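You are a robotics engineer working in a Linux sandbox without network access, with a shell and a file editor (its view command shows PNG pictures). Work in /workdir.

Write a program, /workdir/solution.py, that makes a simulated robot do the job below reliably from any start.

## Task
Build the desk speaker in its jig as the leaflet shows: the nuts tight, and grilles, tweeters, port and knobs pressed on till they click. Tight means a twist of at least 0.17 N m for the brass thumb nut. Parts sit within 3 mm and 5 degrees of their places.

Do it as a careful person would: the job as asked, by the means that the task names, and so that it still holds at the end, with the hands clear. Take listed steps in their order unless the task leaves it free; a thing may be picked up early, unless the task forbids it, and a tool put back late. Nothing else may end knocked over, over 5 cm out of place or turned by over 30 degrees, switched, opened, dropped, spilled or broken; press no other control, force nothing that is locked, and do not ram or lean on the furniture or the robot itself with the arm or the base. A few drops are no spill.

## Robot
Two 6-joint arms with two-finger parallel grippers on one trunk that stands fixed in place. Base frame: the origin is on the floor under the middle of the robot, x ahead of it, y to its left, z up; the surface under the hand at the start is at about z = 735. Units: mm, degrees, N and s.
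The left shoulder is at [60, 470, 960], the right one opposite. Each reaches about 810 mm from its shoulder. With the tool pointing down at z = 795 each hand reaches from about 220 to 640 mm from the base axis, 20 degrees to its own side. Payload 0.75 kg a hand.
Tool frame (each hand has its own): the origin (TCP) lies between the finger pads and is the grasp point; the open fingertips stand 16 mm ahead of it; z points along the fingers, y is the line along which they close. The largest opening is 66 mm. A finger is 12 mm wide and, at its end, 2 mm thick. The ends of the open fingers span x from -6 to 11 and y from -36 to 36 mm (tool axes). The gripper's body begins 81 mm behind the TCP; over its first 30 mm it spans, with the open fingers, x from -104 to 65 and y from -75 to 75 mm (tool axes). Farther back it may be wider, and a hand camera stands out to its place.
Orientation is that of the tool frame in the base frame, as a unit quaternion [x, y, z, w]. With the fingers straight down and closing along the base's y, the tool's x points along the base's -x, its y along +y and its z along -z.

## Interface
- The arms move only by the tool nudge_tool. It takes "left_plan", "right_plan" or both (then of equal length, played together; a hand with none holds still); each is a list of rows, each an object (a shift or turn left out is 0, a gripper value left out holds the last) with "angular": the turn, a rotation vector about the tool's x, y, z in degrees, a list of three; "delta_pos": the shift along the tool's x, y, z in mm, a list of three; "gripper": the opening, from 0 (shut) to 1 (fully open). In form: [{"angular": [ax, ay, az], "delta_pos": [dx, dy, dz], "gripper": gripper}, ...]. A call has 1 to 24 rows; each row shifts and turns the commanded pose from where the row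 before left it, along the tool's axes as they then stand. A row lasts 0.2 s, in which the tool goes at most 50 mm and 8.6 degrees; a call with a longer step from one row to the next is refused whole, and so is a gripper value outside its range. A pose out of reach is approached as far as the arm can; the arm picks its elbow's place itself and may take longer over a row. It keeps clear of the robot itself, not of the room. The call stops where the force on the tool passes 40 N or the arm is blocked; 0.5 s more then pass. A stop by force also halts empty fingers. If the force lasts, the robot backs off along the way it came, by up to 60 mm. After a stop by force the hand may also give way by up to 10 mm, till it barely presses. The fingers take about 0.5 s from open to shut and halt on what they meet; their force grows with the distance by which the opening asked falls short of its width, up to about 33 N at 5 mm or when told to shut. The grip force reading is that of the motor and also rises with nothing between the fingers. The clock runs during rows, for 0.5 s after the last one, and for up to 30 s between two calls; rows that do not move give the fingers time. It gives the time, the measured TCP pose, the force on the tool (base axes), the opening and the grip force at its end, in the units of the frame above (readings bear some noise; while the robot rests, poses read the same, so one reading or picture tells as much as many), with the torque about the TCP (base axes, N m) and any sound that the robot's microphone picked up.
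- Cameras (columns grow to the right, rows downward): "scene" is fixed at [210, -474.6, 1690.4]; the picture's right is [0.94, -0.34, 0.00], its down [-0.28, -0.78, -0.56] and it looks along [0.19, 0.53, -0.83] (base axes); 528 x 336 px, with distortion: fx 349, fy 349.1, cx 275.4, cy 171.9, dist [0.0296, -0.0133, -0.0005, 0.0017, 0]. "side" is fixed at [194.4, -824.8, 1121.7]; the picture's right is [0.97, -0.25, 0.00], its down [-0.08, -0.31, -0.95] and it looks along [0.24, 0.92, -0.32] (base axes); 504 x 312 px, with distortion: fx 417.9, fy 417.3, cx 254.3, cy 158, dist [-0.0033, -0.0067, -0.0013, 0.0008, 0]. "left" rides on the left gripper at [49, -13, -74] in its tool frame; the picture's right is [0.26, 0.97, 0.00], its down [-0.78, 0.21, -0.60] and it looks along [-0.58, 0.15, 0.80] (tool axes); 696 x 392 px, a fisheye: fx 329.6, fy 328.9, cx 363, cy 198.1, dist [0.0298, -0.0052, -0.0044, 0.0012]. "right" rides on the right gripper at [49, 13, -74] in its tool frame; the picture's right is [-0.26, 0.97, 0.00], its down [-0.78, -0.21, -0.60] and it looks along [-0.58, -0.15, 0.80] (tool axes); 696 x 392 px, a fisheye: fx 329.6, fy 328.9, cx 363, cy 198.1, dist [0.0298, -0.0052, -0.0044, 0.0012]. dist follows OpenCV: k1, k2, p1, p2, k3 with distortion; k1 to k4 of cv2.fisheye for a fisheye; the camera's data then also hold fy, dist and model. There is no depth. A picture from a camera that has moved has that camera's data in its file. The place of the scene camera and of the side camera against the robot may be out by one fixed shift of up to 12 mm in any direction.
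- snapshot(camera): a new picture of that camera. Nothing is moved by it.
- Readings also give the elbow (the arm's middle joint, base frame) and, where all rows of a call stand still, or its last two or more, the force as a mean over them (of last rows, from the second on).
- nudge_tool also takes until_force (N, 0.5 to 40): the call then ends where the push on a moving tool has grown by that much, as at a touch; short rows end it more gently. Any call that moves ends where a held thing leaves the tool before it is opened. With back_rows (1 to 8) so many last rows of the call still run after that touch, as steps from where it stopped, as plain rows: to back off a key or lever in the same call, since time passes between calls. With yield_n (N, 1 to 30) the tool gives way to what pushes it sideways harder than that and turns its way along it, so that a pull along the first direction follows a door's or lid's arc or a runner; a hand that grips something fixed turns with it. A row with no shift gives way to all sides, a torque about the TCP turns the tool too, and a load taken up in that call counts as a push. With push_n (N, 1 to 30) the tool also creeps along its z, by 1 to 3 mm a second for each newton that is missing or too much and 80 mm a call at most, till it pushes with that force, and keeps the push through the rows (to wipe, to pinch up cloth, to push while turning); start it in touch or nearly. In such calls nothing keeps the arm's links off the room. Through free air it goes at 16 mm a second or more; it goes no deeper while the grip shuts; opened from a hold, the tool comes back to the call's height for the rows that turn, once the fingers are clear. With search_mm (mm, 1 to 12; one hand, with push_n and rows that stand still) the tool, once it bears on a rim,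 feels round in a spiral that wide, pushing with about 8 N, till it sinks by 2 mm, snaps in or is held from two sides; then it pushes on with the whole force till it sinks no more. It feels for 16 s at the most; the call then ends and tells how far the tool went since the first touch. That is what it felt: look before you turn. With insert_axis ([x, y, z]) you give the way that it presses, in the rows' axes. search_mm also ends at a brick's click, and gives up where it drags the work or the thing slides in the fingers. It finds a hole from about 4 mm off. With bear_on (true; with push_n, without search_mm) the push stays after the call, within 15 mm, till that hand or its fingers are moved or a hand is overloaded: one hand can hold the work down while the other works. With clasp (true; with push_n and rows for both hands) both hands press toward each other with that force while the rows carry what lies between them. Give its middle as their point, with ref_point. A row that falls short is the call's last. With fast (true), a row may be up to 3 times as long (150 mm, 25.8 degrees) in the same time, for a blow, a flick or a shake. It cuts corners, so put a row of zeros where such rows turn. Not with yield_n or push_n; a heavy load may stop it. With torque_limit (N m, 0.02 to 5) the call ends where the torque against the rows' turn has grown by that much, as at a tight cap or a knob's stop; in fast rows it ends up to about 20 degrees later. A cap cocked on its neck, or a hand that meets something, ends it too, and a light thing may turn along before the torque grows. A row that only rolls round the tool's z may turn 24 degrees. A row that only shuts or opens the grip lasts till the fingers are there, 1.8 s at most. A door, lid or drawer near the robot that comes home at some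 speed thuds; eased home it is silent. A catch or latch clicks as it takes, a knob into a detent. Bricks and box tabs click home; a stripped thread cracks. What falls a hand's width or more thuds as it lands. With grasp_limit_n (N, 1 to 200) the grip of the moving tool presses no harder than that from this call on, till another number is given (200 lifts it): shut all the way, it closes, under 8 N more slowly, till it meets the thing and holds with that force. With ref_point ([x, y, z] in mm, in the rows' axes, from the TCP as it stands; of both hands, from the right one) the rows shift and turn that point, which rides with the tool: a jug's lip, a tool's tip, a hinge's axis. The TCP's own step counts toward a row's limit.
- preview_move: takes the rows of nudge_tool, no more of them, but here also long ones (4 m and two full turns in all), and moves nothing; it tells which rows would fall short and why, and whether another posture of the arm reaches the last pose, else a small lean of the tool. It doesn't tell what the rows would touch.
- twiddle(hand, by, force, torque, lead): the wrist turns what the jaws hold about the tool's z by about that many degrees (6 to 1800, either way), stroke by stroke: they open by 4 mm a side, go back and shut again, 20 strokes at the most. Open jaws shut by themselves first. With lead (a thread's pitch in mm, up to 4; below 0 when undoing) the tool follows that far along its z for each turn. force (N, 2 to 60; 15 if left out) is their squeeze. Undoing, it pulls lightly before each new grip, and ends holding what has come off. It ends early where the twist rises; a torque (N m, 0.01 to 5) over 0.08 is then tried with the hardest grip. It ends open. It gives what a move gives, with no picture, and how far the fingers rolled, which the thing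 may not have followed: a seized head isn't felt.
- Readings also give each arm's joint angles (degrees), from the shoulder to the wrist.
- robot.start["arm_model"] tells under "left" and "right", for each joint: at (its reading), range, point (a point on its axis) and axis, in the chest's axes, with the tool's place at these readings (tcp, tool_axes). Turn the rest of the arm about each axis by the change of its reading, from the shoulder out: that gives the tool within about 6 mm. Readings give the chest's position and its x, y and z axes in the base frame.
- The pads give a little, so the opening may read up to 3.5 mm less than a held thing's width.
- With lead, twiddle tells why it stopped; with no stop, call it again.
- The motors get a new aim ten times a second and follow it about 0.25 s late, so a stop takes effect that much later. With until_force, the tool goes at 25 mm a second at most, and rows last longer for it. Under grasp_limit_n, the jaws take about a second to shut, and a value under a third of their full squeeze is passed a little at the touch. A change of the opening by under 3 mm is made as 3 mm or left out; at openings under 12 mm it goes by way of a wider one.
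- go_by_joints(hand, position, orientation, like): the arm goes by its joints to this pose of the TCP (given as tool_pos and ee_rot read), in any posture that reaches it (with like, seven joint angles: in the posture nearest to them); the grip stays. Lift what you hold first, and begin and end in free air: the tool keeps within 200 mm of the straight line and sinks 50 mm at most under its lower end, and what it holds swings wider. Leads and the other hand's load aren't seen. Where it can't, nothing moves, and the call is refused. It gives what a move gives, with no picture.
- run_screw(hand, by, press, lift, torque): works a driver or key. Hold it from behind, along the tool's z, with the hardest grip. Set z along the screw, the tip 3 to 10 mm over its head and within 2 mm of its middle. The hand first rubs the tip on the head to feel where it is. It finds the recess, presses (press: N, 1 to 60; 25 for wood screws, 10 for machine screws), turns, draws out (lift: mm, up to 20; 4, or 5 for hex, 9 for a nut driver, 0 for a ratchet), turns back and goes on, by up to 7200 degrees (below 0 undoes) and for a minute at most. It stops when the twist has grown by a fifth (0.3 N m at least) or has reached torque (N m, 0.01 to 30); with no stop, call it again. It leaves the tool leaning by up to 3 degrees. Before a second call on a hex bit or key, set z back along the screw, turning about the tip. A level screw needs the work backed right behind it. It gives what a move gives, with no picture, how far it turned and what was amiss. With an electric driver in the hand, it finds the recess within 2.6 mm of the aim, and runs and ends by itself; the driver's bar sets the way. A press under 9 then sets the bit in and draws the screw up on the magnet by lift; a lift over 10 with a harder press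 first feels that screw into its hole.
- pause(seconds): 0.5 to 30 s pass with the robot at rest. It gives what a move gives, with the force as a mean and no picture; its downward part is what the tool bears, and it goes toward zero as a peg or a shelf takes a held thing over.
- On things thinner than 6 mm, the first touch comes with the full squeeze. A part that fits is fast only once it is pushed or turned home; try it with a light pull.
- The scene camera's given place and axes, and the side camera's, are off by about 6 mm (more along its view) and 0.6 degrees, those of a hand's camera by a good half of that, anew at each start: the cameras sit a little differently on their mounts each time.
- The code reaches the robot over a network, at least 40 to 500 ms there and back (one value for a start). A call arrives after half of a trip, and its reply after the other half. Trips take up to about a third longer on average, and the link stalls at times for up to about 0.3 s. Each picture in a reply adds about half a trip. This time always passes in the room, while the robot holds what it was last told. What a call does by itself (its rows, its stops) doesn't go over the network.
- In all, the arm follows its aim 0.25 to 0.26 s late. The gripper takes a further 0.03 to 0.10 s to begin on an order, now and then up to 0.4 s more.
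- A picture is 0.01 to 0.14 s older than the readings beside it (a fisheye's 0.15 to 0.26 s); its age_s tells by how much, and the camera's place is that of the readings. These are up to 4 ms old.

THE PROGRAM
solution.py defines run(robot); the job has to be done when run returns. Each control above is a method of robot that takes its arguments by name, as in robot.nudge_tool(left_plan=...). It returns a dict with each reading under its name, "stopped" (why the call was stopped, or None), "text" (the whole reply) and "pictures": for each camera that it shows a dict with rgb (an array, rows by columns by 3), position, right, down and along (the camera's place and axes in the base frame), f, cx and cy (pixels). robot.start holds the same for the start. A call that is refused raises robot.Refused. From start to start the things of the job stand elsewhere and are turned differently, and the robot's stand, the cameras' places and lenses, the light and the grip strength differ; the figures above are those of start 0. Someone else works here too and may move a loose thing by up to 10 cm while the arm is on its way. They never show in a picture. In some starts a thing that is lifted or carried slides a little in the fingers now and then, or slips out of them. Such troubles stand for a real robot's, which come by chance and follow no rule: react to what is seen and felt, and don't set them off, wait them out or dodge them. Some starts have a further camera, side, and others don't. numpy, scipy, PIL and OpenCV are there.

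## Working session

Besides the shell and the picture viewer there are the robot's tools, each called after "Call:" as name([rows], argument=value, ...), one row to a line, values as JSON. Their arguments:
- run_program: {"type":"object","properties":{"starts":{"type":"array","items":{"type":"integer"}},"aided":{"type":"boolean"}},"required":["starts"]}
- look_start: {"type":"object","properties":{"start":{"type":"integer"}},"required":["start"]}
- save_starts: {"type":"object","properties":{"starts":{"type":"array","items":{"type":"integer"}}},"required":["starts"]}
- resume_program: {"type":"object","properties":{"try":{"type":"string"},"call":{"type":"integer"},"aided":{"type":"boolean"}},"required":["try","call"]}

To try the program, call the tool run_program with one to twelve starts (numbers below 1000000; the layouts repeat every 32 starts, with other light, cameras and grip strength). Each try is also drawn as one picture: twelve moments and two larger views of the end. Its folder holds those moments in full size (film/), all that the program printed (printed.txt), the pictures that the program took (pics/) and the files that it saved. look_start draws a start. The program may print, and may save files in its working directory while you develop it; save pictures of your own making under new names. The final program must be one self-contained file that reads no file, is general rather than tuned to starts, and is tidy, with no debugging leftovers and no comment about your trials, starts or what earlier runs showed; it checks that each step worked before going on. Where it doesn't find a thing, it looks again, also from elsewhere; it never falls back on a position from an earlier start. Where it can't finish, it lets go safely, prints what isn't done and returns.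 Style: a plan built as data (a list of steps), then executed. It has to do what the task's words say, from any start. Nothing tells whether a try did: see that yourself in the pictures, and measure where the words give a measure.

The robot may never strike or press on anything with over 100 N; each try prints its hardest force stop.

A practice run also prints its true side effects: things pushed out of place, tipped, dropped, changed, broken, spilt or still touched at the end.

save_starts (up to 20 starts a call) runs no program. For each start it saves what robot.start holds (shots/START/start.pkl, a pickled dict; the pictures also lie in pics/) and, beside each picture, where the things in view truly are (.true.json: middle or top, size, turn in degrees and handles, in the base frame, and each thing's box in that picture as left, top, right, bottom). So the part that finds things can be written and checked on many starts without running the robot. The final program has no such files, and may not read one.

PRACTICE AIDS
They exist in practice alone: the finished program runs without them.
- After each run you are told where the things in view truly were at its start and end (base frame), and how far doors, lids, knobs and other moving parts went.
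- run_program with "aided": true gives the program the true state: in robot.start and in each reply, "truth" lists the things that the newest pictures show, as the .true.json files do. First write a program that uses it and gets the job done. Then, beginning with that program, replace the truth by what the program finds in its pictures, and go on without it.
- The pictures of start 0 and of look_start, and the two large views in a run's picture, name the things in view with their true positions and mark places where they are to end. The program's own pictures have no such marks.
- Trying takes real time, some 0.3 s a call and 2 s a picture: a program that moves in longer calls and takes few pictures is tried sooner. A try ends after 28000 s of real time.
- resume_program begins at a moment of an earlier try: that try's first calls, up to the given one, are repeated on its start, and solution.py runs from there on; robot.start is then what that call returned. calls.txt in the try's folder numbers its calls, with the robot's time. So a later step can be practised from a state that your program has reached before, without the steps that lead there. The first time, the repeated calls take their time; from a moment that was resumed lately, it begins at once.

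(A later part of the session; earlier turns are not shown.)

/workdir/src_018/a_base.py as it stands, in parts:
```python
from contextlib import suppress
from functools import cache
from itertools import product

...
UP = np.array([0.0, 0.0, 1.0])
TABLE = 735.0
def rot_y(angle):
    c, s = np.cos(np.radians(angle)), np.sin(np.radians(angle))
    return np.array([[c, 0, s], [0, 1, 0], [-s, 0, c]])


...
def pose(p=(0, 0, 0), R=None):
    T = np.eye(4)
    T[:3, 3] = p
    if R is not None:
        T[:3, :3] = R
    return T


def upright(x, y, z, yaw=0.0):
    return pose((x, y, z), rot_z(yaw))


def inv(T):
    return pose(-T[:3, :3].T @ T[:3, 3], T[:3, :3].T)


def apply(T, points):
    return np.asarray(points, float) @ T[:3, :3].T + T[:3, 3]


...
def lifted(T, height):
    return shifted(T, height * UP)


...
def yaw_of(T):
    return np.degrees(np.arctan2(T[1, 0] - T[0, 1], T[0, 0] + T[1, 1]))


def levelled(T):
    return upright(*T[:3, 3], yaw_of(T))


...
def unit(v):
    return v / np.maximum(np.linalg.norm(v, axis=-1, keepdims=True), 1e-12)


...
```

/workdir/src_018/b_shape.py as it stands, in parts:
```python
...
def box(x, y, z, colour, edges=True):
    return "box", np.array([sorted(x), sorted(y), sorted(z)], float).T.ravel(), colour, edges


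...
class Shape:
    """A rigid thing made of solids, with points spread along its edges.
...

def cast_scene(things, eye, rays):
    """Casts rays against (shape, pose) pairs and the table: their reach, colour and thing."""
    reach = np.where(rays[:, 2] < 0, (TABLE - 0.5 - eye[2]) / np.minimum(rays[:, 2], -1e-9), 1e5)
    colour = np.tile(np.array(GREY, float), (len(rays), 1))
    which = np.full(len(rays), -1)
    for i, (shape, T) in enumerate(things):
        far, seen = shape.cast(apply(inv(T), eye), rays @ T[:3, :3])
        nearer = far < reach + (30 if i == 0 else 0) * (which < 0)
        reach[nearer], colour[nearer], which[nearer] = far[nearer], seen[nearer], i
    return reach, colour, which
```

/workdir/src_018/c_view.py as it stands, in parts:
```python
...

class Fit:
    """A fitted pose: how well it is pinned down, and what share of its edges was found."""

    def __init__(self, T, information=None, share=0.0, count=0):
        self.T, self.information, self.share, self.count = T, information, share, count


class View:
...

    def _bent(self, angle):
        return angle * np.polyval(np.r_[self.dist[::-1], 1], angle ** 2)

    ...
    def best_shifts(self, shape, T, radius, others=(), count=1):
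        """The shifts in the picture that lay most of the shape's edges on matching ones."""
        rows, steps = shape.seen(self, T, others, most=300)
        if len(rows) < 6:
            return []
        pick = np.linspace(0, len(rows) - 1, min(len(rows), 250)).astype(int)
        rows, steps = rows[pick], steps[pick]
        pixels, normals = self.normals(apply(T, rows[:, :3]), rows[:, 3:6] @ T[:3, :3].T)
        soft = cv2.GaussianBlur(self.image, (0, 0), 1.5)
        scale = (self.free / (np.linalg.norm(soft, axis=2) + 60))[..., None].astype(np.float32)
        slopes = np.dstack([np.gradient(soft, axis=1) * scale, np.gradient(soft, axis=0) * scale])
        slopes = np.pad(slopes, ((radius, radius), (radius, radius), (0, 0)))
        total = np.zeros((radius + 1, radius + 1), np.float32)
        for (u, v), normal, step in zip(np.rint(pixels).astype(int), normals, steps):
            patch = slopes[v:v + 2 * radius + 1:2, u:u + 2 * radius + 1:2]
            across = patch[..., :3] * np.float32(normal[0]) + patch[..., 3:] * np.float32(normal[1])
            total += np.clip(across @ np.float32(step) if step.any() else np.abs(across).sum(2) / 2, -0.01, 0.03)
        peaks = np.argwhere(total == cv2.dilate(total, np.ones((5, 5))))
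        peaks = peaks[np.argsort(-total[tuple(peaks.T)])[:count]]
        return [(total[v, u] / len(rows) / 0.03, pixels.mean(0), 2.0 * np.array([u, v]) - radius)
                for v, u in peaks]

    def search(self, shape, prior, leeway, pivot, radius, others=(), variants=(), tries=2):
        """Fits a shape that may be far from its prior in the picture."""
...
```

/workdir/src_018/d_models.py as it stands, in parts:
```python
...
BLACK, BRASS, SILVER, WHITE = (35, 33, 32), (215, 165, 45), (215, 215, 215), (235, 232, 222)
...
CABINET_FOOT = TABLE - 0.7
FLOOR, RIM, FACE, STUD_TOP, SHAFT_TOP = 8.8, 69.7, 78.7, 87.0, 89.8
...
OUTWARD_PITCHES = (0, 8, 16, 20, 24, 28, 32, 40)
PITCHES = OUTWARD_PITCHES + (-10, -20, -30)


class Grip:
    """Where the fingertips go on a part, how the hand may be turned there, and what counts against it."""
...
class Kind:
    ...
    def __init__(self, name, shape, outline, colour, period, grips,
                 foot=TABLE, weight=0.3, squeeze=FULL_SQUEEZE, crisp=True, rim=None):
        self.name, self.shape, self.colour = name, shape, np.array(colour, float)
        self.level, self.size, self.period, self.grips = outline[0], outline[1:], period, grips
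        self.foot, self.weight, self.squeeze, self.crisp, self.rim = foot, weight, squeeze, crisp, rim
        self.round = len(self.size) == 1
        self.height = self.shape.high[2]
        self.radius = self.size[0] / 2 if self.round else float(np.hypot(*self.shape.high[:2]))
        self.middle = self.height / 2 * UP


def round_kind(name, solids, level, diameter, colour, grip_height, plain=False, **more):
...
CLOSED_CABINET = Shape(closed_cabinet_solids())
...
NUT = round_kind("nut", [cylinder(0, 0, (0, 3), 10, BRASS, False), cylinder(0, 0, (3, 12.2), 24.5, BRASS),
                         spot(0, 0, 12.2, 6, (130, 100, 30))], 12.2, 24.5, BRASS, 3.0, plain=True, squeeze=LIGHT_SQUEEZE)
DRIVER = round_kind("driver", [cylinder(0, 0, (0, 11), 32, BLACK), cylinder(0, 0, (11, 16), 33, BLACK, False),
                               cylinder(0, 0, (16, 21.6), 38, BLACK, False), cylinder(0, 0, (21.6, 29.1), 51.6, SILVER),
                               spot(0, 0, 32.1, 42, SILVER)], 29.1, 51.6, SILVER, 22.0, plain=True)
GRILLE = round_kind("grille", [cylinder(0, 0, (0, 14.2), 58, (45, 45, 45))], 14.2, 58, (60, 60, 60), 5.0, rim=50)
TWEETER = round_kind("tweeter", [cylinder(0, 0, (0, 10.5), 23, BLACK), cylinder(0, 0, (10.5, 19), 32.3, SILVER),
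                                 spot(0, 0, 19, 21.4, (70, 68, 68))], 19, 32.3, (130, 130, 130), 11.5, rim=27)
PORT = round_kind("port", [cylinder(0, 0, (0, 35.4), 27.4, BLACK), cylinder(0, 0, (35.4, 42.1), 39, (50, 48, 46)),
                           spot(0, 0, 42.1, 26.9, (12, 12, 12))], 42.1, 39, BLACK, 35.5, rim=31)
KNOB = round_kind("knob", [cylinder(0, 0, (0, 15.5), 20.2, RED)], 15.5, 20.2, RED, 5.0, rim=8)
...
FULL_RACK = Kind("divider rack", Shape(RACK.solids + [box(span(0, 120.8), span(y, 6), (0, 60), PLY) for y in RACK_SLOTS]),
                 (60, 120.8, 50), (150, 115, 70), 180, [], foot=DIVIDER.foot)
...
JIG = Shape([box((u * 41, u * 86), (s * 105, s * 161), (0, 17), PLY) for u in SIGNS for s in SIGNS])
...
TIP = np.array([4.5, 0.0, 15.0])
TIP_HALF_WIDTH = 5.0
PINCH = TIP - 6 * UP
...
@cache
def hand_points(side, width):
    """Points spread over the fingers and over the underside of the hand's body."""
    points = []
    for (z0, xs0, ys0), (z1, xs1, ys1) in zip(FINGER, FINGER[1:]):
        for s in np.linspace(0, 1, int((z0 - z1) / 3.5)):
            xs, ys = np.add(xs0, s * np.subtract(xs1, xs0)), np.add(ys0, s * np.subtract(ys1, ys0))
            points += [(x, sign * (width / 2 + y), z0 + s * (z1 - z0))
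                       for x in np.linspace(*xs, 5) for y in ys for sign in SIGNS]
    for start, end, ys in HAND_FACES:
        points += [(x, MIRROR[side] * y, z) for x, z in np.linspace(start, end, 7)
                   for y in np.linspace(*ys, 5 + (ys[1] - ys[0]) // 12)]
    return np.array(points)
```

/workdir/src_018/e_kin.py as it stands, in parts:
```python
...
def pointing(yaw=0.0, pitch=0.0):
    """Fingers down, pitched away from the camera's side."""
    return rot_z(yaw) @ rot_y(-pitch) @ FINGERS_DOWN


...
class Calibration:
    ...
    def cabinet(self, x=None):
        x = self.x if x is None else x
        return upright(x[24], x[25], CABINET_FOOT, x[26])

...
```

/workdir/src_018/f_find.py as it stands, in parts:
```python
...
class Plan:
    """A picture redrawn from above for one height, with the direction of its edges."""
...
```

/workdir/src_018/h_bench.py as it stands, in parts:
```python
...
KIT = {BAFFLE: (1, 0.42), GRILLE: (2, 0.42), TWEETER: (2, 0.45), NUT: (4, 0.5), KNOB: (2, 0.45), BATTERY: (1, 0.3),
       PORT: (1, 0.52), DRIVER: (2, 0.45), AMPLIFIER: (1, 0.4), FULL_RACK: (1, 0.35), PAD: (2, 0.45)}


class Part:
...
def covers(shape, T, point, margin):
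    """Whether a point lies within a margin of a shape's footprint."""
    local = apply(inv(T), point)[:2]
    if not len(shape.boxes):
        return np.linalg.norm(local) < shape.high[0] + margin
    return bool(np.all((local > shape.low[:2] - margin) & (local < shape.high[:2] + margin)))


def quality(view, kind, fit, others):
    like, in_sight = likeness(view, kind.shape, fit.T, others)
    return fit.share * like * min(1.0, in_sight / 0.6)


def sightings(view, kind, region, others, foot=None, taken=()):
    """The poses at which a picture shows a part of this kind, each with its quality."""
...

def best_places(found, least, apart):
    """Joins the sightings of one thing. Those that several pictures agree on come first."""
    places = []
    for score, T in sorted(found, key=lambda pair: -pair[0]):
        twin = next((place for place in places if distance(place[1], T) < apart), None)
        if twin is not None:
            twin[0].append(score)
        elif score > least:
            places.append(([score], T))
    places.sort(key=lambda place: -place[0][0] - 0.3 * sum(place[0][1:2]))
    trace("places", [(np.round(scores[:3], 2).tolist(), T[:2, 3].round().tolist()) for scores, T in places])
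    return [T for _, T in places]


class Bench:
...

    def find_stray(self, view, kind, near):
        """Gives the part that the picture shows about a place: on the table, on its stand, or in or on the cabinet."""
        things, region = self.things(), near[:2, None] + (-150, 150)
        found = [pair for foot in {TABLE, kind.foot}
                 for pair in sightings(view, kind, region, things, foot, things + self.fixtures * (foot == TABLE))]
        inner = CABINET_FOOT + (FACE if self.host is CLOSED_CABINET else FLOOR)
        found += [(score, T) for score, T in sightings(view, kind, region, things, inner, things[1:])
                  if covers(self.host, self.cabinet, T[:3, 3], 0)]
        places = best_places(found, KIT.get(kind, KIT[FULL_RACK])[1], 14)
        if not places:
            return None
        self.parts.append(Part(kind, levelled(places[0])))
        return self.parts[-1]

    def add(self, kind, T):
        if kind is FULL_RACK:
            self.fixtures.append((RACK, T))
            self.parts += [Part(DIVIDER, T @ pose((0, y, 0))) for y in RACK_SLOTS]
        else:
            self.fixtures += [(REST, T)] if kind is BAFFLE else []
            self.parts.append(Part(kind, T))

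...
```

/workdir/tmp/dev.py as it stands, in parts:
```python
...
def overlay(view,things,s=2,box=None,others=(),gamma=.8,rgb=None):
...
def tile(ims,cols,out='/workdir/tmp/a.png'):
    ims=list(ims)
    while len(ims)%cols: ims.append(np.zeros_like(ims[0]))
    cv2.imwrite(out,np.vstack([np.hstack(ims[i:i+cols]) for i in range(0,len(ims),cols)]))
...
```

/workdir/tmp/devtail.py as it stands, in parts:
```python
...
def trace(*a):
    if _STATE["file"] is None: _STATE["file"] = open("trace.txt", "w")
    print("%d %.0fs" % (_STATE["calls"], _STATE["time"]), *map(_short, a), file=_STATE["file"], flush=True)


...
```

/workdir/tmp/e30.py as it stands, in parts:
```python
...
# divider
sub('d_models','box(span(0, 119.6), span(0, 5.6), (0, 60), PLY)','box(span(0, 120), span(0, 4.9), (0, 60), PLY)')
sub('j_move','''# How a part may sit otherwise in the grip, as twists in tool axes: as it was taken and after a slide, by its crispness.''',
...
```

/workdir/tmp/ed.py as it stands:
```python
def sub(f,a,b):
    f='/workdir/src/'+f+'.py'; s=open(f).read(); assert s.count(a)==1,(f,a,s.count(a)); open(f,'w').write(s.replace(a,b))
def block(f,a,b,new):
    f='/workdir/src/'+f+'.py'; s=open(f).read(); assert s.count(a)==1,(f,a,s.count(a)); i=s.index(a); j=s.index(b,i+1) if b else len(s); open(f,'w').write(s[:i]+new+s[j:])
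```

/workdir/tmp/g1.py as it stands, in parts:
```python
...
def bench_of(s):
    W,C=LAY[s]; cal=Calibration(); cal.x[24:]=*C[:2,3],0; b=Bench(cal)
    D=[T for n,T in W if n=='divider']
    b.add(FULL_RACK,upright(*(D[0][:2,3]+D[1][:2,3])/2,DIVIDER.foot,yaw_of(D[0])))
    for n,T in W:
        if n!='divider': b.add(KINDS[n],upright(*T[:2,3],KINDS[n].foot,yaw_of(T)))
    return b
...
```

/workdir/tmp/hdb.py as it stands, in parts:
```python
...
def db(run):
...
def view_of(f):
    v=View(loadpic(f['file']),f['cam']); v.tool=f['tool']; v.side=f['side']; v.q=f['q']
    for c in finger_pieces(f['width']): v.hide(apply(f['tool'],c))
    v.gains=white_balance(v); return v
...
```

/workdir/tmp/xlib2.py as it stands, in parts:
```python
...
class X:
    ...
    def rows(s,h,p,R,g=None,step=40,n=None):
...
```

```bash
cd /workdir/tmp; cat > e2.py <<'E'
exec(open('ed.py').read())
sub('b_shape','''def cast_scene(things''','''class Toppled(Shape):
    """A round shape that has tipped over about its y axis."""

    def __init__(self, shape, tilt):
        self.standing = Shape([(*solid[:3], solid[3] or solid[1][2] == 0) for solid in shape.solids], shape.spacing)
        self.P = self.resting(tilt)
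        self.outline = self._placed(self.standing.rigid_edges)
        super().__init__([box(*np.array([self.outline.min(0), self.outline.max(0)]).T[:3], BLACK)], plain=True)
        self.rigid_edges = self.outline

    def resting(self, tilt):
        """The standing shape's pose when it touches the ground at a tilt, with its middle over the origin."""
        T = pose(R=rot_y(tilt)) @ pose(-self.standing.high[2] / 2 * UP)
        return lifted(T, -apply(T, self.standing.rigid_edges[:, :3])[:, 2].min())

    def _placed(self, rows):
        return np.c_[apply(self.P, rows[:, :3]), rows[:, 3:6] @ self.P[:3, :3].T, rows[:, 6]]

    def edges(self, eye):
        return self._placed(self.standing.edges(apply(inv(self.P), eye)))

    def cast(self, eye, rays):
        return self.standing.cast(apply(inv(self.P), eye), rays @ self.P[:3, :3])


def cast_scene(things''')
sub('c_view','''        soft = cv2.GaussianBlur(self.image, (0, 0), 1.5)
        scale = (self.free / (np.linalg.norm(soft, axis=2) + 60))[..., None].astype(np.float32)
        slopes = np.dstack([np.gradient(soft, axis=1) * scale, np.gradient(soft, axis=0) * scale])
        slopes = np.pad(slopes, ((radius, radius), (radius, radius), (0, 0)))
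''','''        slopes = self.slopes[WIDEST_SEARCH - radius:, WIDEST_SEARCH - radius:]
''')
sub('c_view','''    def _bent(self, angle):''','''    @cached_property
    def slopes(self):
        """How the colours change along the rows and the columns, with a margin round the picture."""
        soft = cv2.GaussianBlur(self.image, (0, 0), 1.5)
        scale = (self.free / (np.linalg.norm(soft, axis=2) + 60))[..., None].astype(np.float32)
        slopes = np.dstack([np.gradient(soft, axis=1) * scale, np.gradient(soft, axis=0) * scale])
        return np.pad(slopes, [(WIDEST_SEARCH, WIDEST_SEARCH)] * 2 + [(0, 0)])

    def _bent(self, angle):''')
sub('c_view','''class Fit:''','''WIDEST_SEARCH = 120  # pixels


class Fit:''')
sub('a_base','from functools import cache\n','from functools import cache, cached_property\n')
E
python e2.py; grep -n "search(\|best_shifts(" ../src/*.py | cut -c1-220; grep -n -B2 -A22 "^def find_mount" ../src/e_kin.py
```

```text
../src/c_view.py:136:    def best_shifts(self, shape, T, radius, others=(), count=1):
../src/c_view.py:155:    def search(self, shape, prior, leeway, pivot, radius, others=(), variants=(), tries=2):
../src/c_view.py:159:            for score, middle, shift in self.best_shifts(shape, T, radius, others, tries):
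../src/h_bench.py:40:        fits = [view.search(kind.shape, U, leeway, None, 20, others) if kind.shape.plain
../src/h_bench.py:105:        fits = [(view.search(CABINET.shape, T, [12, 12, 12, 4, 4, 4], view.eye, 16), view) for view in views
../src/h_bench.py:119:            fit = view.search(CABINET.shape, self.cabinet, [12, 12, 12, 4, 4, 4], view.eye, 50)
../src/j_move.py:152:        fit = view.search(kind.shape, T, leeway, apply(T, kind.middle), radius, others)
../src/j_move.py:194:        fit = view.search(shape, T, [3, 3, 2.5, 0.7, 0.7, 1.0], apply(view.tool, TIP), 20, others)
../src/j_move.py:217:            wider = view.search(kind.shape, T, leeway * (2, 2, 1, 1, 1, 2), middle, 30, others)
154-
155-
156:def find_mount(pictures, given):
157-    """The camera's true pose in tool axes, from where the open fingers stay dark in its pictures."""
158-    view = View(dict(pictures[0], rgb=np.max([picture["rgb"] for picture in pictures], 0)), given)
159-    fingers, best = FingerOutline(FULL_OPENING), Fit(pose())
160-    for start in sorted(product(range(-12, 13, 3), repeat=3), key=np.linalg.norm)[:400]:
161-        fit = view.fit(fingers, pose(start), [3.5, 3.5, 3.5, 0.25, 0.25, 0.25], view.eye, (), (12, 8, 5, 3, 2), pose())
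162-        best = max(best, fit, key=lambda fit: fit.share)
163-        if best.share > 0.97:
164-            break
165-    trace("mount", best.share, twist_between(given, inv(best.T) @ given, TIP))
166-    return inv(best.T) @ given
```

```bash
cd /workdir/tmp; cat > e3.py <<'E'
exec(open('ed.py').read())
sub('c_view','WIDEST_SEARCH = 120','WIDEST_SEARCH = 50')
sub('d_models','''        self.middle = self.height / 2 * UP

''','''        self.middle, self.tilt = self.height / 2 * UP, 0


class ToppledKind(Kind):
    """A round part as it lies on its side or on its top. The fingers take it across its widest rim."""

    def __init__(self, kind, tilt):
        shape, width, grips = Toppled(kind.shape, tilt), kind.size[0], []
        pinch = apply(shape.P, (kind.grips[0].point + kind.level * UP) / 2)
        for yaw, pitch in product((0, 180), TOPPLED_PITCHES):
            R = pointing(yaw, pitch)
            point = pinch + R @ (TIP - PINCH) - TIP_HALF_WIDTH * abs(R[2, 0]) * UP
            grips.append(Grip((*point[:2], max(point[2], 1.5)), width, (yaw,), (pitch,)))
        size, period = ((width,), 15) if tilt == 180 else (2 * shape.high[:2], 360)
        super().__init__(f"toppled {kind.name}", shape, (pinch[2], *size), kind.colour, period, grips)
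        self.tilt = tilt

''')
sub('d_models','''PITCHES = OUTWARD_PITCHES + (-10, -20, -30)
''','''PITCHES = OUTWARD_PITCHES + (-10, -20, -30)
TOPPLED_PITCHES = (-38, -30, -20, -10, 0, 12, 24, 34, 44)
''')
sub('d_models','''

@cache
def hand_points''','''

# The tilts at which the round parts may come to lie after a fall.
TOPPLED = {kind: [ToppledKind(kind, tilt) for tilt in (side, 180)]
           for kind, side in {NUT: 90, DRIVER: 65, GRILLE: 90, TWEETER: 66, PORT: 81, KNOB: 90}.items()}


@cache
def hand_points''')
s=open('/workdir/src/f_find.py').read()
s+='''

def odd_places(view, kind, region, foot, known, most=4):
    """Places of a part's size with edges that the known things do not account for."""
    plan = Plan(view, foot + kind.radius / 2, region, 1.5)
    cells = np.dstack(np.meshgrid(*(np.arange(0, count, 2) for count in plan.shown.shape[::-1])))
    points = np.dstack([plan.origin + plan.step * cells, np.full(cells.shape[:2], foot + kind.radius / 2)])
    covered = cast_scene(known, view.eye, unit(points.reshape(-1, 3) - view.eye))[2].reshape(cells.shape[:2]) >= 0
    busy = np.hypot(*plan.field)[::2, ::2] * (cv2.dilate(covered.astype(np.uint8), np.ones((3, 3))) == 0)
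    busy = cv2.GaussianBlur(busy, (0, 0), kind.radius / 4)
    peaks = (busy == cv2.dilate(busy, np.ones((7, 7)))) & (busy > 0.08)
    return [pose((*point[:2], foot)) for point in points[peaks][np.argsort(-busy[peaks])[:most]]]
'''
open('/workdir/src/f_find.py','w').write(s)
sub('h_bench','''def best_places(''','''def fallen_sightings(view, kind, place, others):
    """How well a round part, standing or toppled, matches the picture about a place: triples of quality, kind and pose."""
    found = []
    for lying in (kind, *TOPPLED[kind]):
        starts = [place @ upright(0, 0, 0, yaw) for yaw in range(0, 1 if lying.round else 360, 15)]
        starts.sort(key=lambda T: -max([score for score, *_ in view.best_shifts(lying.shape, T, 16, others)], default=0))
        for T in starts[:4]:
            fit = view.search(lying.shape, T, [8, 8, 1.5, 0.3, 0.3, 0.01 if lying.round else 10], None, 16, others)
            found.append((quality(view, lying, fit, others), lying, fit.T))
    return found


def best_places(''')
block('h_bench','    def find_stray(','    def add(','''    def find_stray(self, view, kind, near, reach):
        """The part that the picture shows about a place, or None: on the table, on its stand, or in or on the cabinet."""
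        things, found = self.things(), []
        region = np.clip(near[:2, None] + (-reach, reach), *np.hsplit(self.region(), 2))
        fixtures, inner = self.fixtures + [(JIG, self.cabinet)], CABINET_FOOT + (FACE if self.host is CLOSED_CABINET else FLOOR)
        for foot in {TABLE, kind.foot, inner}:
            known = things[foot == inner:] + fixtures * (foot == TABLE)
            seen = [(score, kind, T) for score, T in sightings(view, kind, region, things, foot, known)]
            for place in odd_places(view, kind, region, foot, known) if kind in TOPPLED else ():
                if covers(self.host, self.cabinet, place[:3, 3], 0) == (foot == inner):
                    seen += fallen_sightings(view, kind, place, things)
            found += [triple for triple in seen if foot != inner or covers(self.host, self.cabinet, triple[2][:3, 3], 0)]
        trace("strays", [(round(score, 2), lying.tilt, T[:3, 3].round().tolist()) for score, lying, T in sorted(found, key=lambda triple: -triple[0])[:6]])
        score, lying, T = max(found, key=lambda triple: triple[0], default=(0, None, None))
        return Part(lying, levelled(T)) if score > KIT.get(kind, KIT[FULL_RACK])[1] else None

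''')
E
python e3.py; cat > s1.py <<'E'
"""stray finder on recorded pictures: the known things come from the truth"""
from g1 import *
def bench_at(r,f,kind,where):
    s=int(r.split('start')[1])%32; b=bench_of(s); return b
def test(r,c,kind,near,reach=150):
    F=db(r); f=[f for f in F if f['fit']=='stray' and f['call']==c][0]; v=view_of(f)
    s=int(r.split('start')[1])%32; b=bench_of(s)
    h=[g for g in F if g['fit']=='host' and g['call']<c][-1]
    b.host=CLOSED_CABINET
    hf=v.search(b.host,b.cabinet,[6,6,4,.7,.7,1],v.eye,30)
    b.parts=[p for p in b.parts if p.kind.round and not (p.kind is kind)]
    t=time.time(); p=b.find_stray(v,kind,np.array(near),reach); print(r,c,kind.name,'%.1fs'%(time.time()-t),p and (p.kind.tilt,p.T[:3,3],yaw_of(p.T)))
    return overlay(v,[(p.kind.shape,p.T)] if p else [],1)
if __name__=='__main__':
    tile([test('016_start22',584,NUT,(334,-54,816)),test('016_start22',971,DRIVER,(336,20,0)),test('016_start28',1958,TWEETER,(403,-113,0)),
      test('016_start8',971,TWEETER,(482,-117,0)),test('018_start41',794,DRIVER,(515,-218,0)),test('018_start39',1104,KNOB,(521,104,0))],2)
E
python s1.py
```

```text
Traceback (most recent call last):
  File "/workdir/tmp/s1.py", line 2, in <module>
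    from g1 import *
  File "/workdir/tmp/g1.py", line 1, in <module>
    from hdb import *
  File "/workdir/tmp/hdb.py", line 2, in <module>
    from dev import *
  File "/workdir/tmp/dev.py", line 2, in <module>
    for f in sorted(glob.glob('/workdir/src/[a-z]_*.py')): exec(compile(open(f).read(),f,'exec'))
                                                           ~~~~^^^^^^^^^^^^^^^^^^^^^^^^^^^^^^^^^^
  File "/workdir/src/d_models.py", line 209, in <module>
    TOPPLED = {kind: [ToppledKind(kind, tilt) for tilt in (side, 180)]
                      ~~~~~~~~~~~^^^^^^^^^^^^
  File "/workdir/src/d_models.py", line 109, in __init__
    R = pointing(yaw, pitch)
        ^^^^^^^^
NameError: name 'pointing' is not defined
```

View /workdir/tmp/a.png

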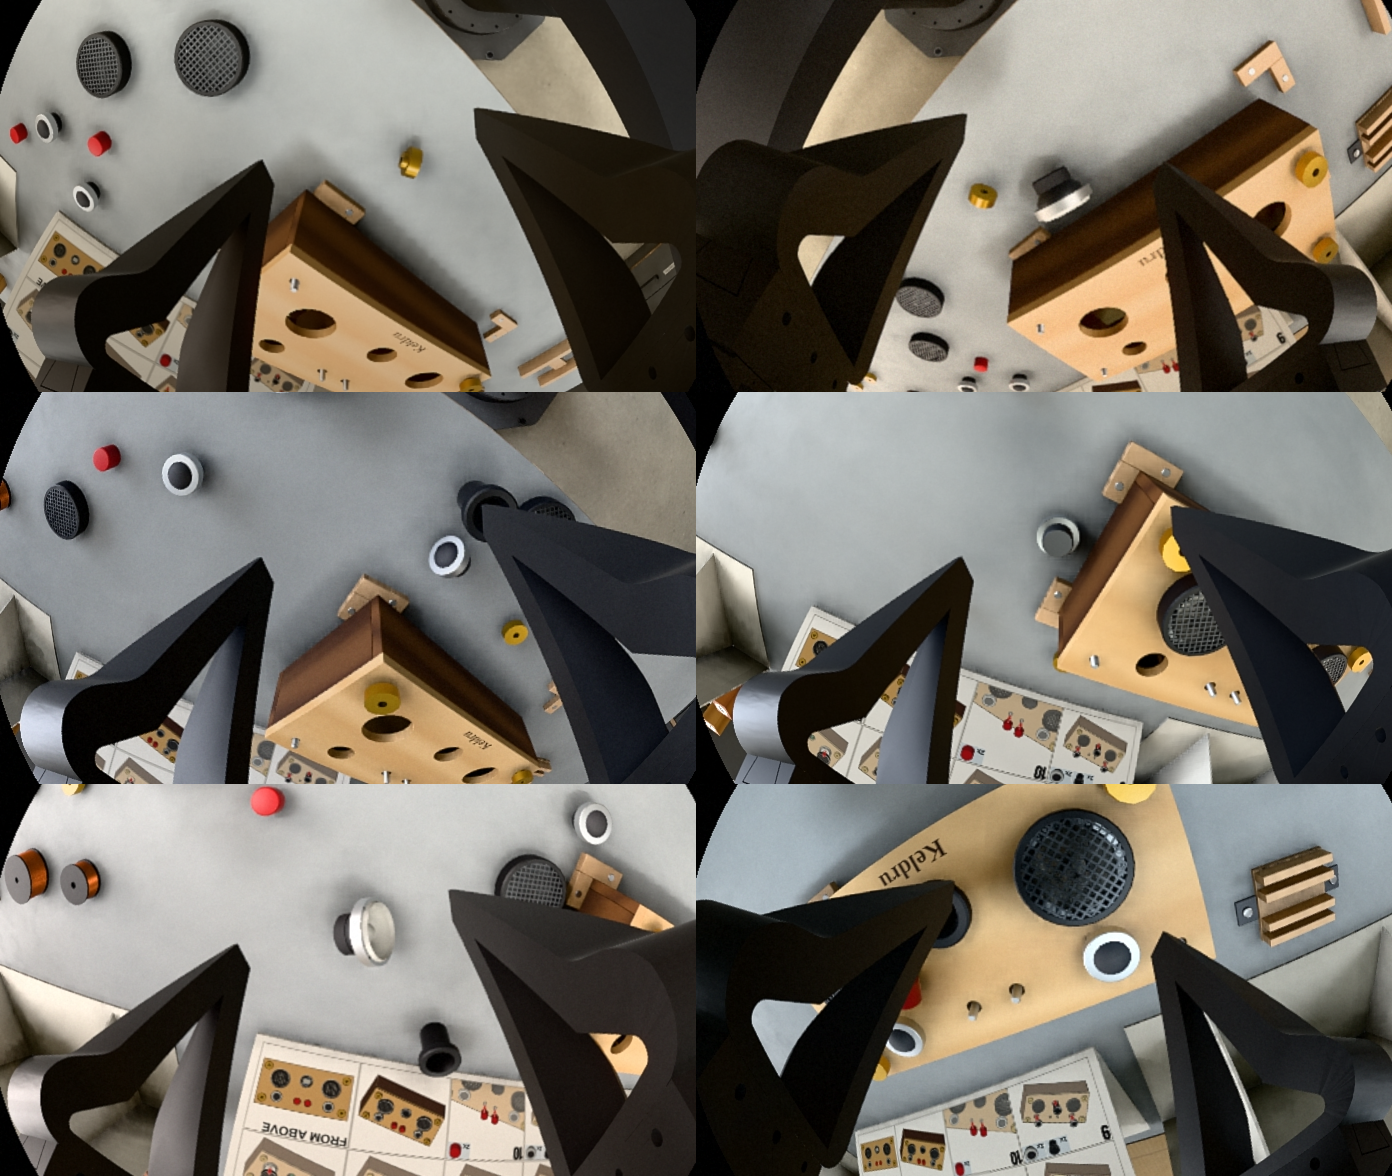

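```bash
cd /workdir/tmp; cat > e4.py <<'E'
exec(open('ed.py').read())
t='''# The tilts at which the round parts may come to lie after a fall.
TOPPLED = {kind: [ToppledKind(kind, tilt) for tilt in (side, 180)]
           for kind, side in {NUT: 90, DRIVER: 65, GRILLE: 90, TWEETER: 66, PORT: 81, KNOB: 90}.items()}
'''
sub('d_models',t+'\n\n','')
sub('h_bench','''PAD: (2, 0.45)}
''','''PAD: (2, 0.45)}
'''+t)
E
python e4.py; python s1.py
```

```text
strays [(np.float64(0.64), 90, [328.0, -42.0, 734.0]), (np.float64(0.64), 90, [328.0, -42.0, 734.0]), (np.float64(0.61), 90, [327.0, -39.0, 733.0]), (np.float64(0.37), 90, [320.0, -48.0, 735.0]), (np.float64(0.29), 180, [328.0, -37.0, 735.0]), (np.float64(0.24), 0, [395.0, -70.0, 735.0])]
016_start22 584 nut 1.8s (90, array([327.71, -41.95, 733.58]), np.float64(114.39167499405038))
strays [(np.float64(0.6), 65, [367.0, 16.0, 736.0]), (np.float64(0.32), 65, [368.0, 27.0, 735.0]), (np.float64(0.32), 180, [362.0, 14.0, 735.0]), (np.float64(0.32), 65, [371.0, 24.0, 735.0]), (np.float64(0.24), 180, [215.0, 49.0, 735.0]), (np.float64(0.23), 0, [351.0, -22.0, 736.0])]
016_start22 971 driver 3.3s (65, array([366.63,  16.28, 735.75]), np.float64(-12.112676948881028))
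strays [(np.float64(0.92), 66, [379.0, -73.0, 734.0]), (np.float64(0.92), 66, [379.0, -73.0, 734.0]), (np.float64(0.92), 66, [379.0, -73.0, 734.0]), (np.float64(0.91), 66, [379.0, -73.0, 734.0]), (np.float64(0.37), 0, [377.0, -81.0, 735.0]), (np.float64(0.37), 180, [303.0, -35.0, 735.0])]
016_start28 1958 tweeter 2.7s (66, array([379.05, -73.35, 733.92]), np.float64(-97.40126724214132))
strays [(np.float64(0.56), 180, [482.0, -145.0, 738.0]), (np.float64(0.49), 0, [479.0, -146.0, 735.0]), (np.float64(0.49), 0, [479.0, -146.0, 735.0]), (np.float64(0.3), 0, [464.0, -63.0, 813.0]), (np.float64(0.27), 66, [409.0, -67.0, 735.0]), (np.float64(0.24), 66, [463.0, -146.0, 735.0])]
016_start8 971 tweeter 2.2s (180, array([ 481.51, -144.84,  737.62]), np.float64(-1.4685324310234872e-07))
strays [(np.float64(0.75), 65, [509.0, -236.0, 733.0]), (np.float64(0.75), 65, [509.0, -236.0, 733.0]), (np.float64(0.75), 65, [509.0, -236.0, 733.0]), (np.float64(0.35), 0, [650.0, -106.0, 735.0]), (np.float64(0.32), 0, [506.0, -232.0, 735.0]), (np.float64(0.32), 0, [506.0, -232.0, 735.0])]
018_start41 794 driver 3.6s (65, array([ 508.8 , -235.82,  732.6 ]), np.float64(122.1380536983323))
strays [(np.float64(0.14), 0, [434.0, -29.0, 813.0]), (np.float64(0.12), 90, [432.0, 86.0, 812.0]), (np.float64(0.12), 180, [451.0, 137.0, 811.0]), (np.float64(0.11), 90, [452.0, 19.0, 812.0]), (np.float64(0.11), 90, [431.0, 86.0, 812.0]), (np.float64(0.11), 90, [452.0, 19.0, 812.0])]
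018_start39 1104 knob 2.5s None
```

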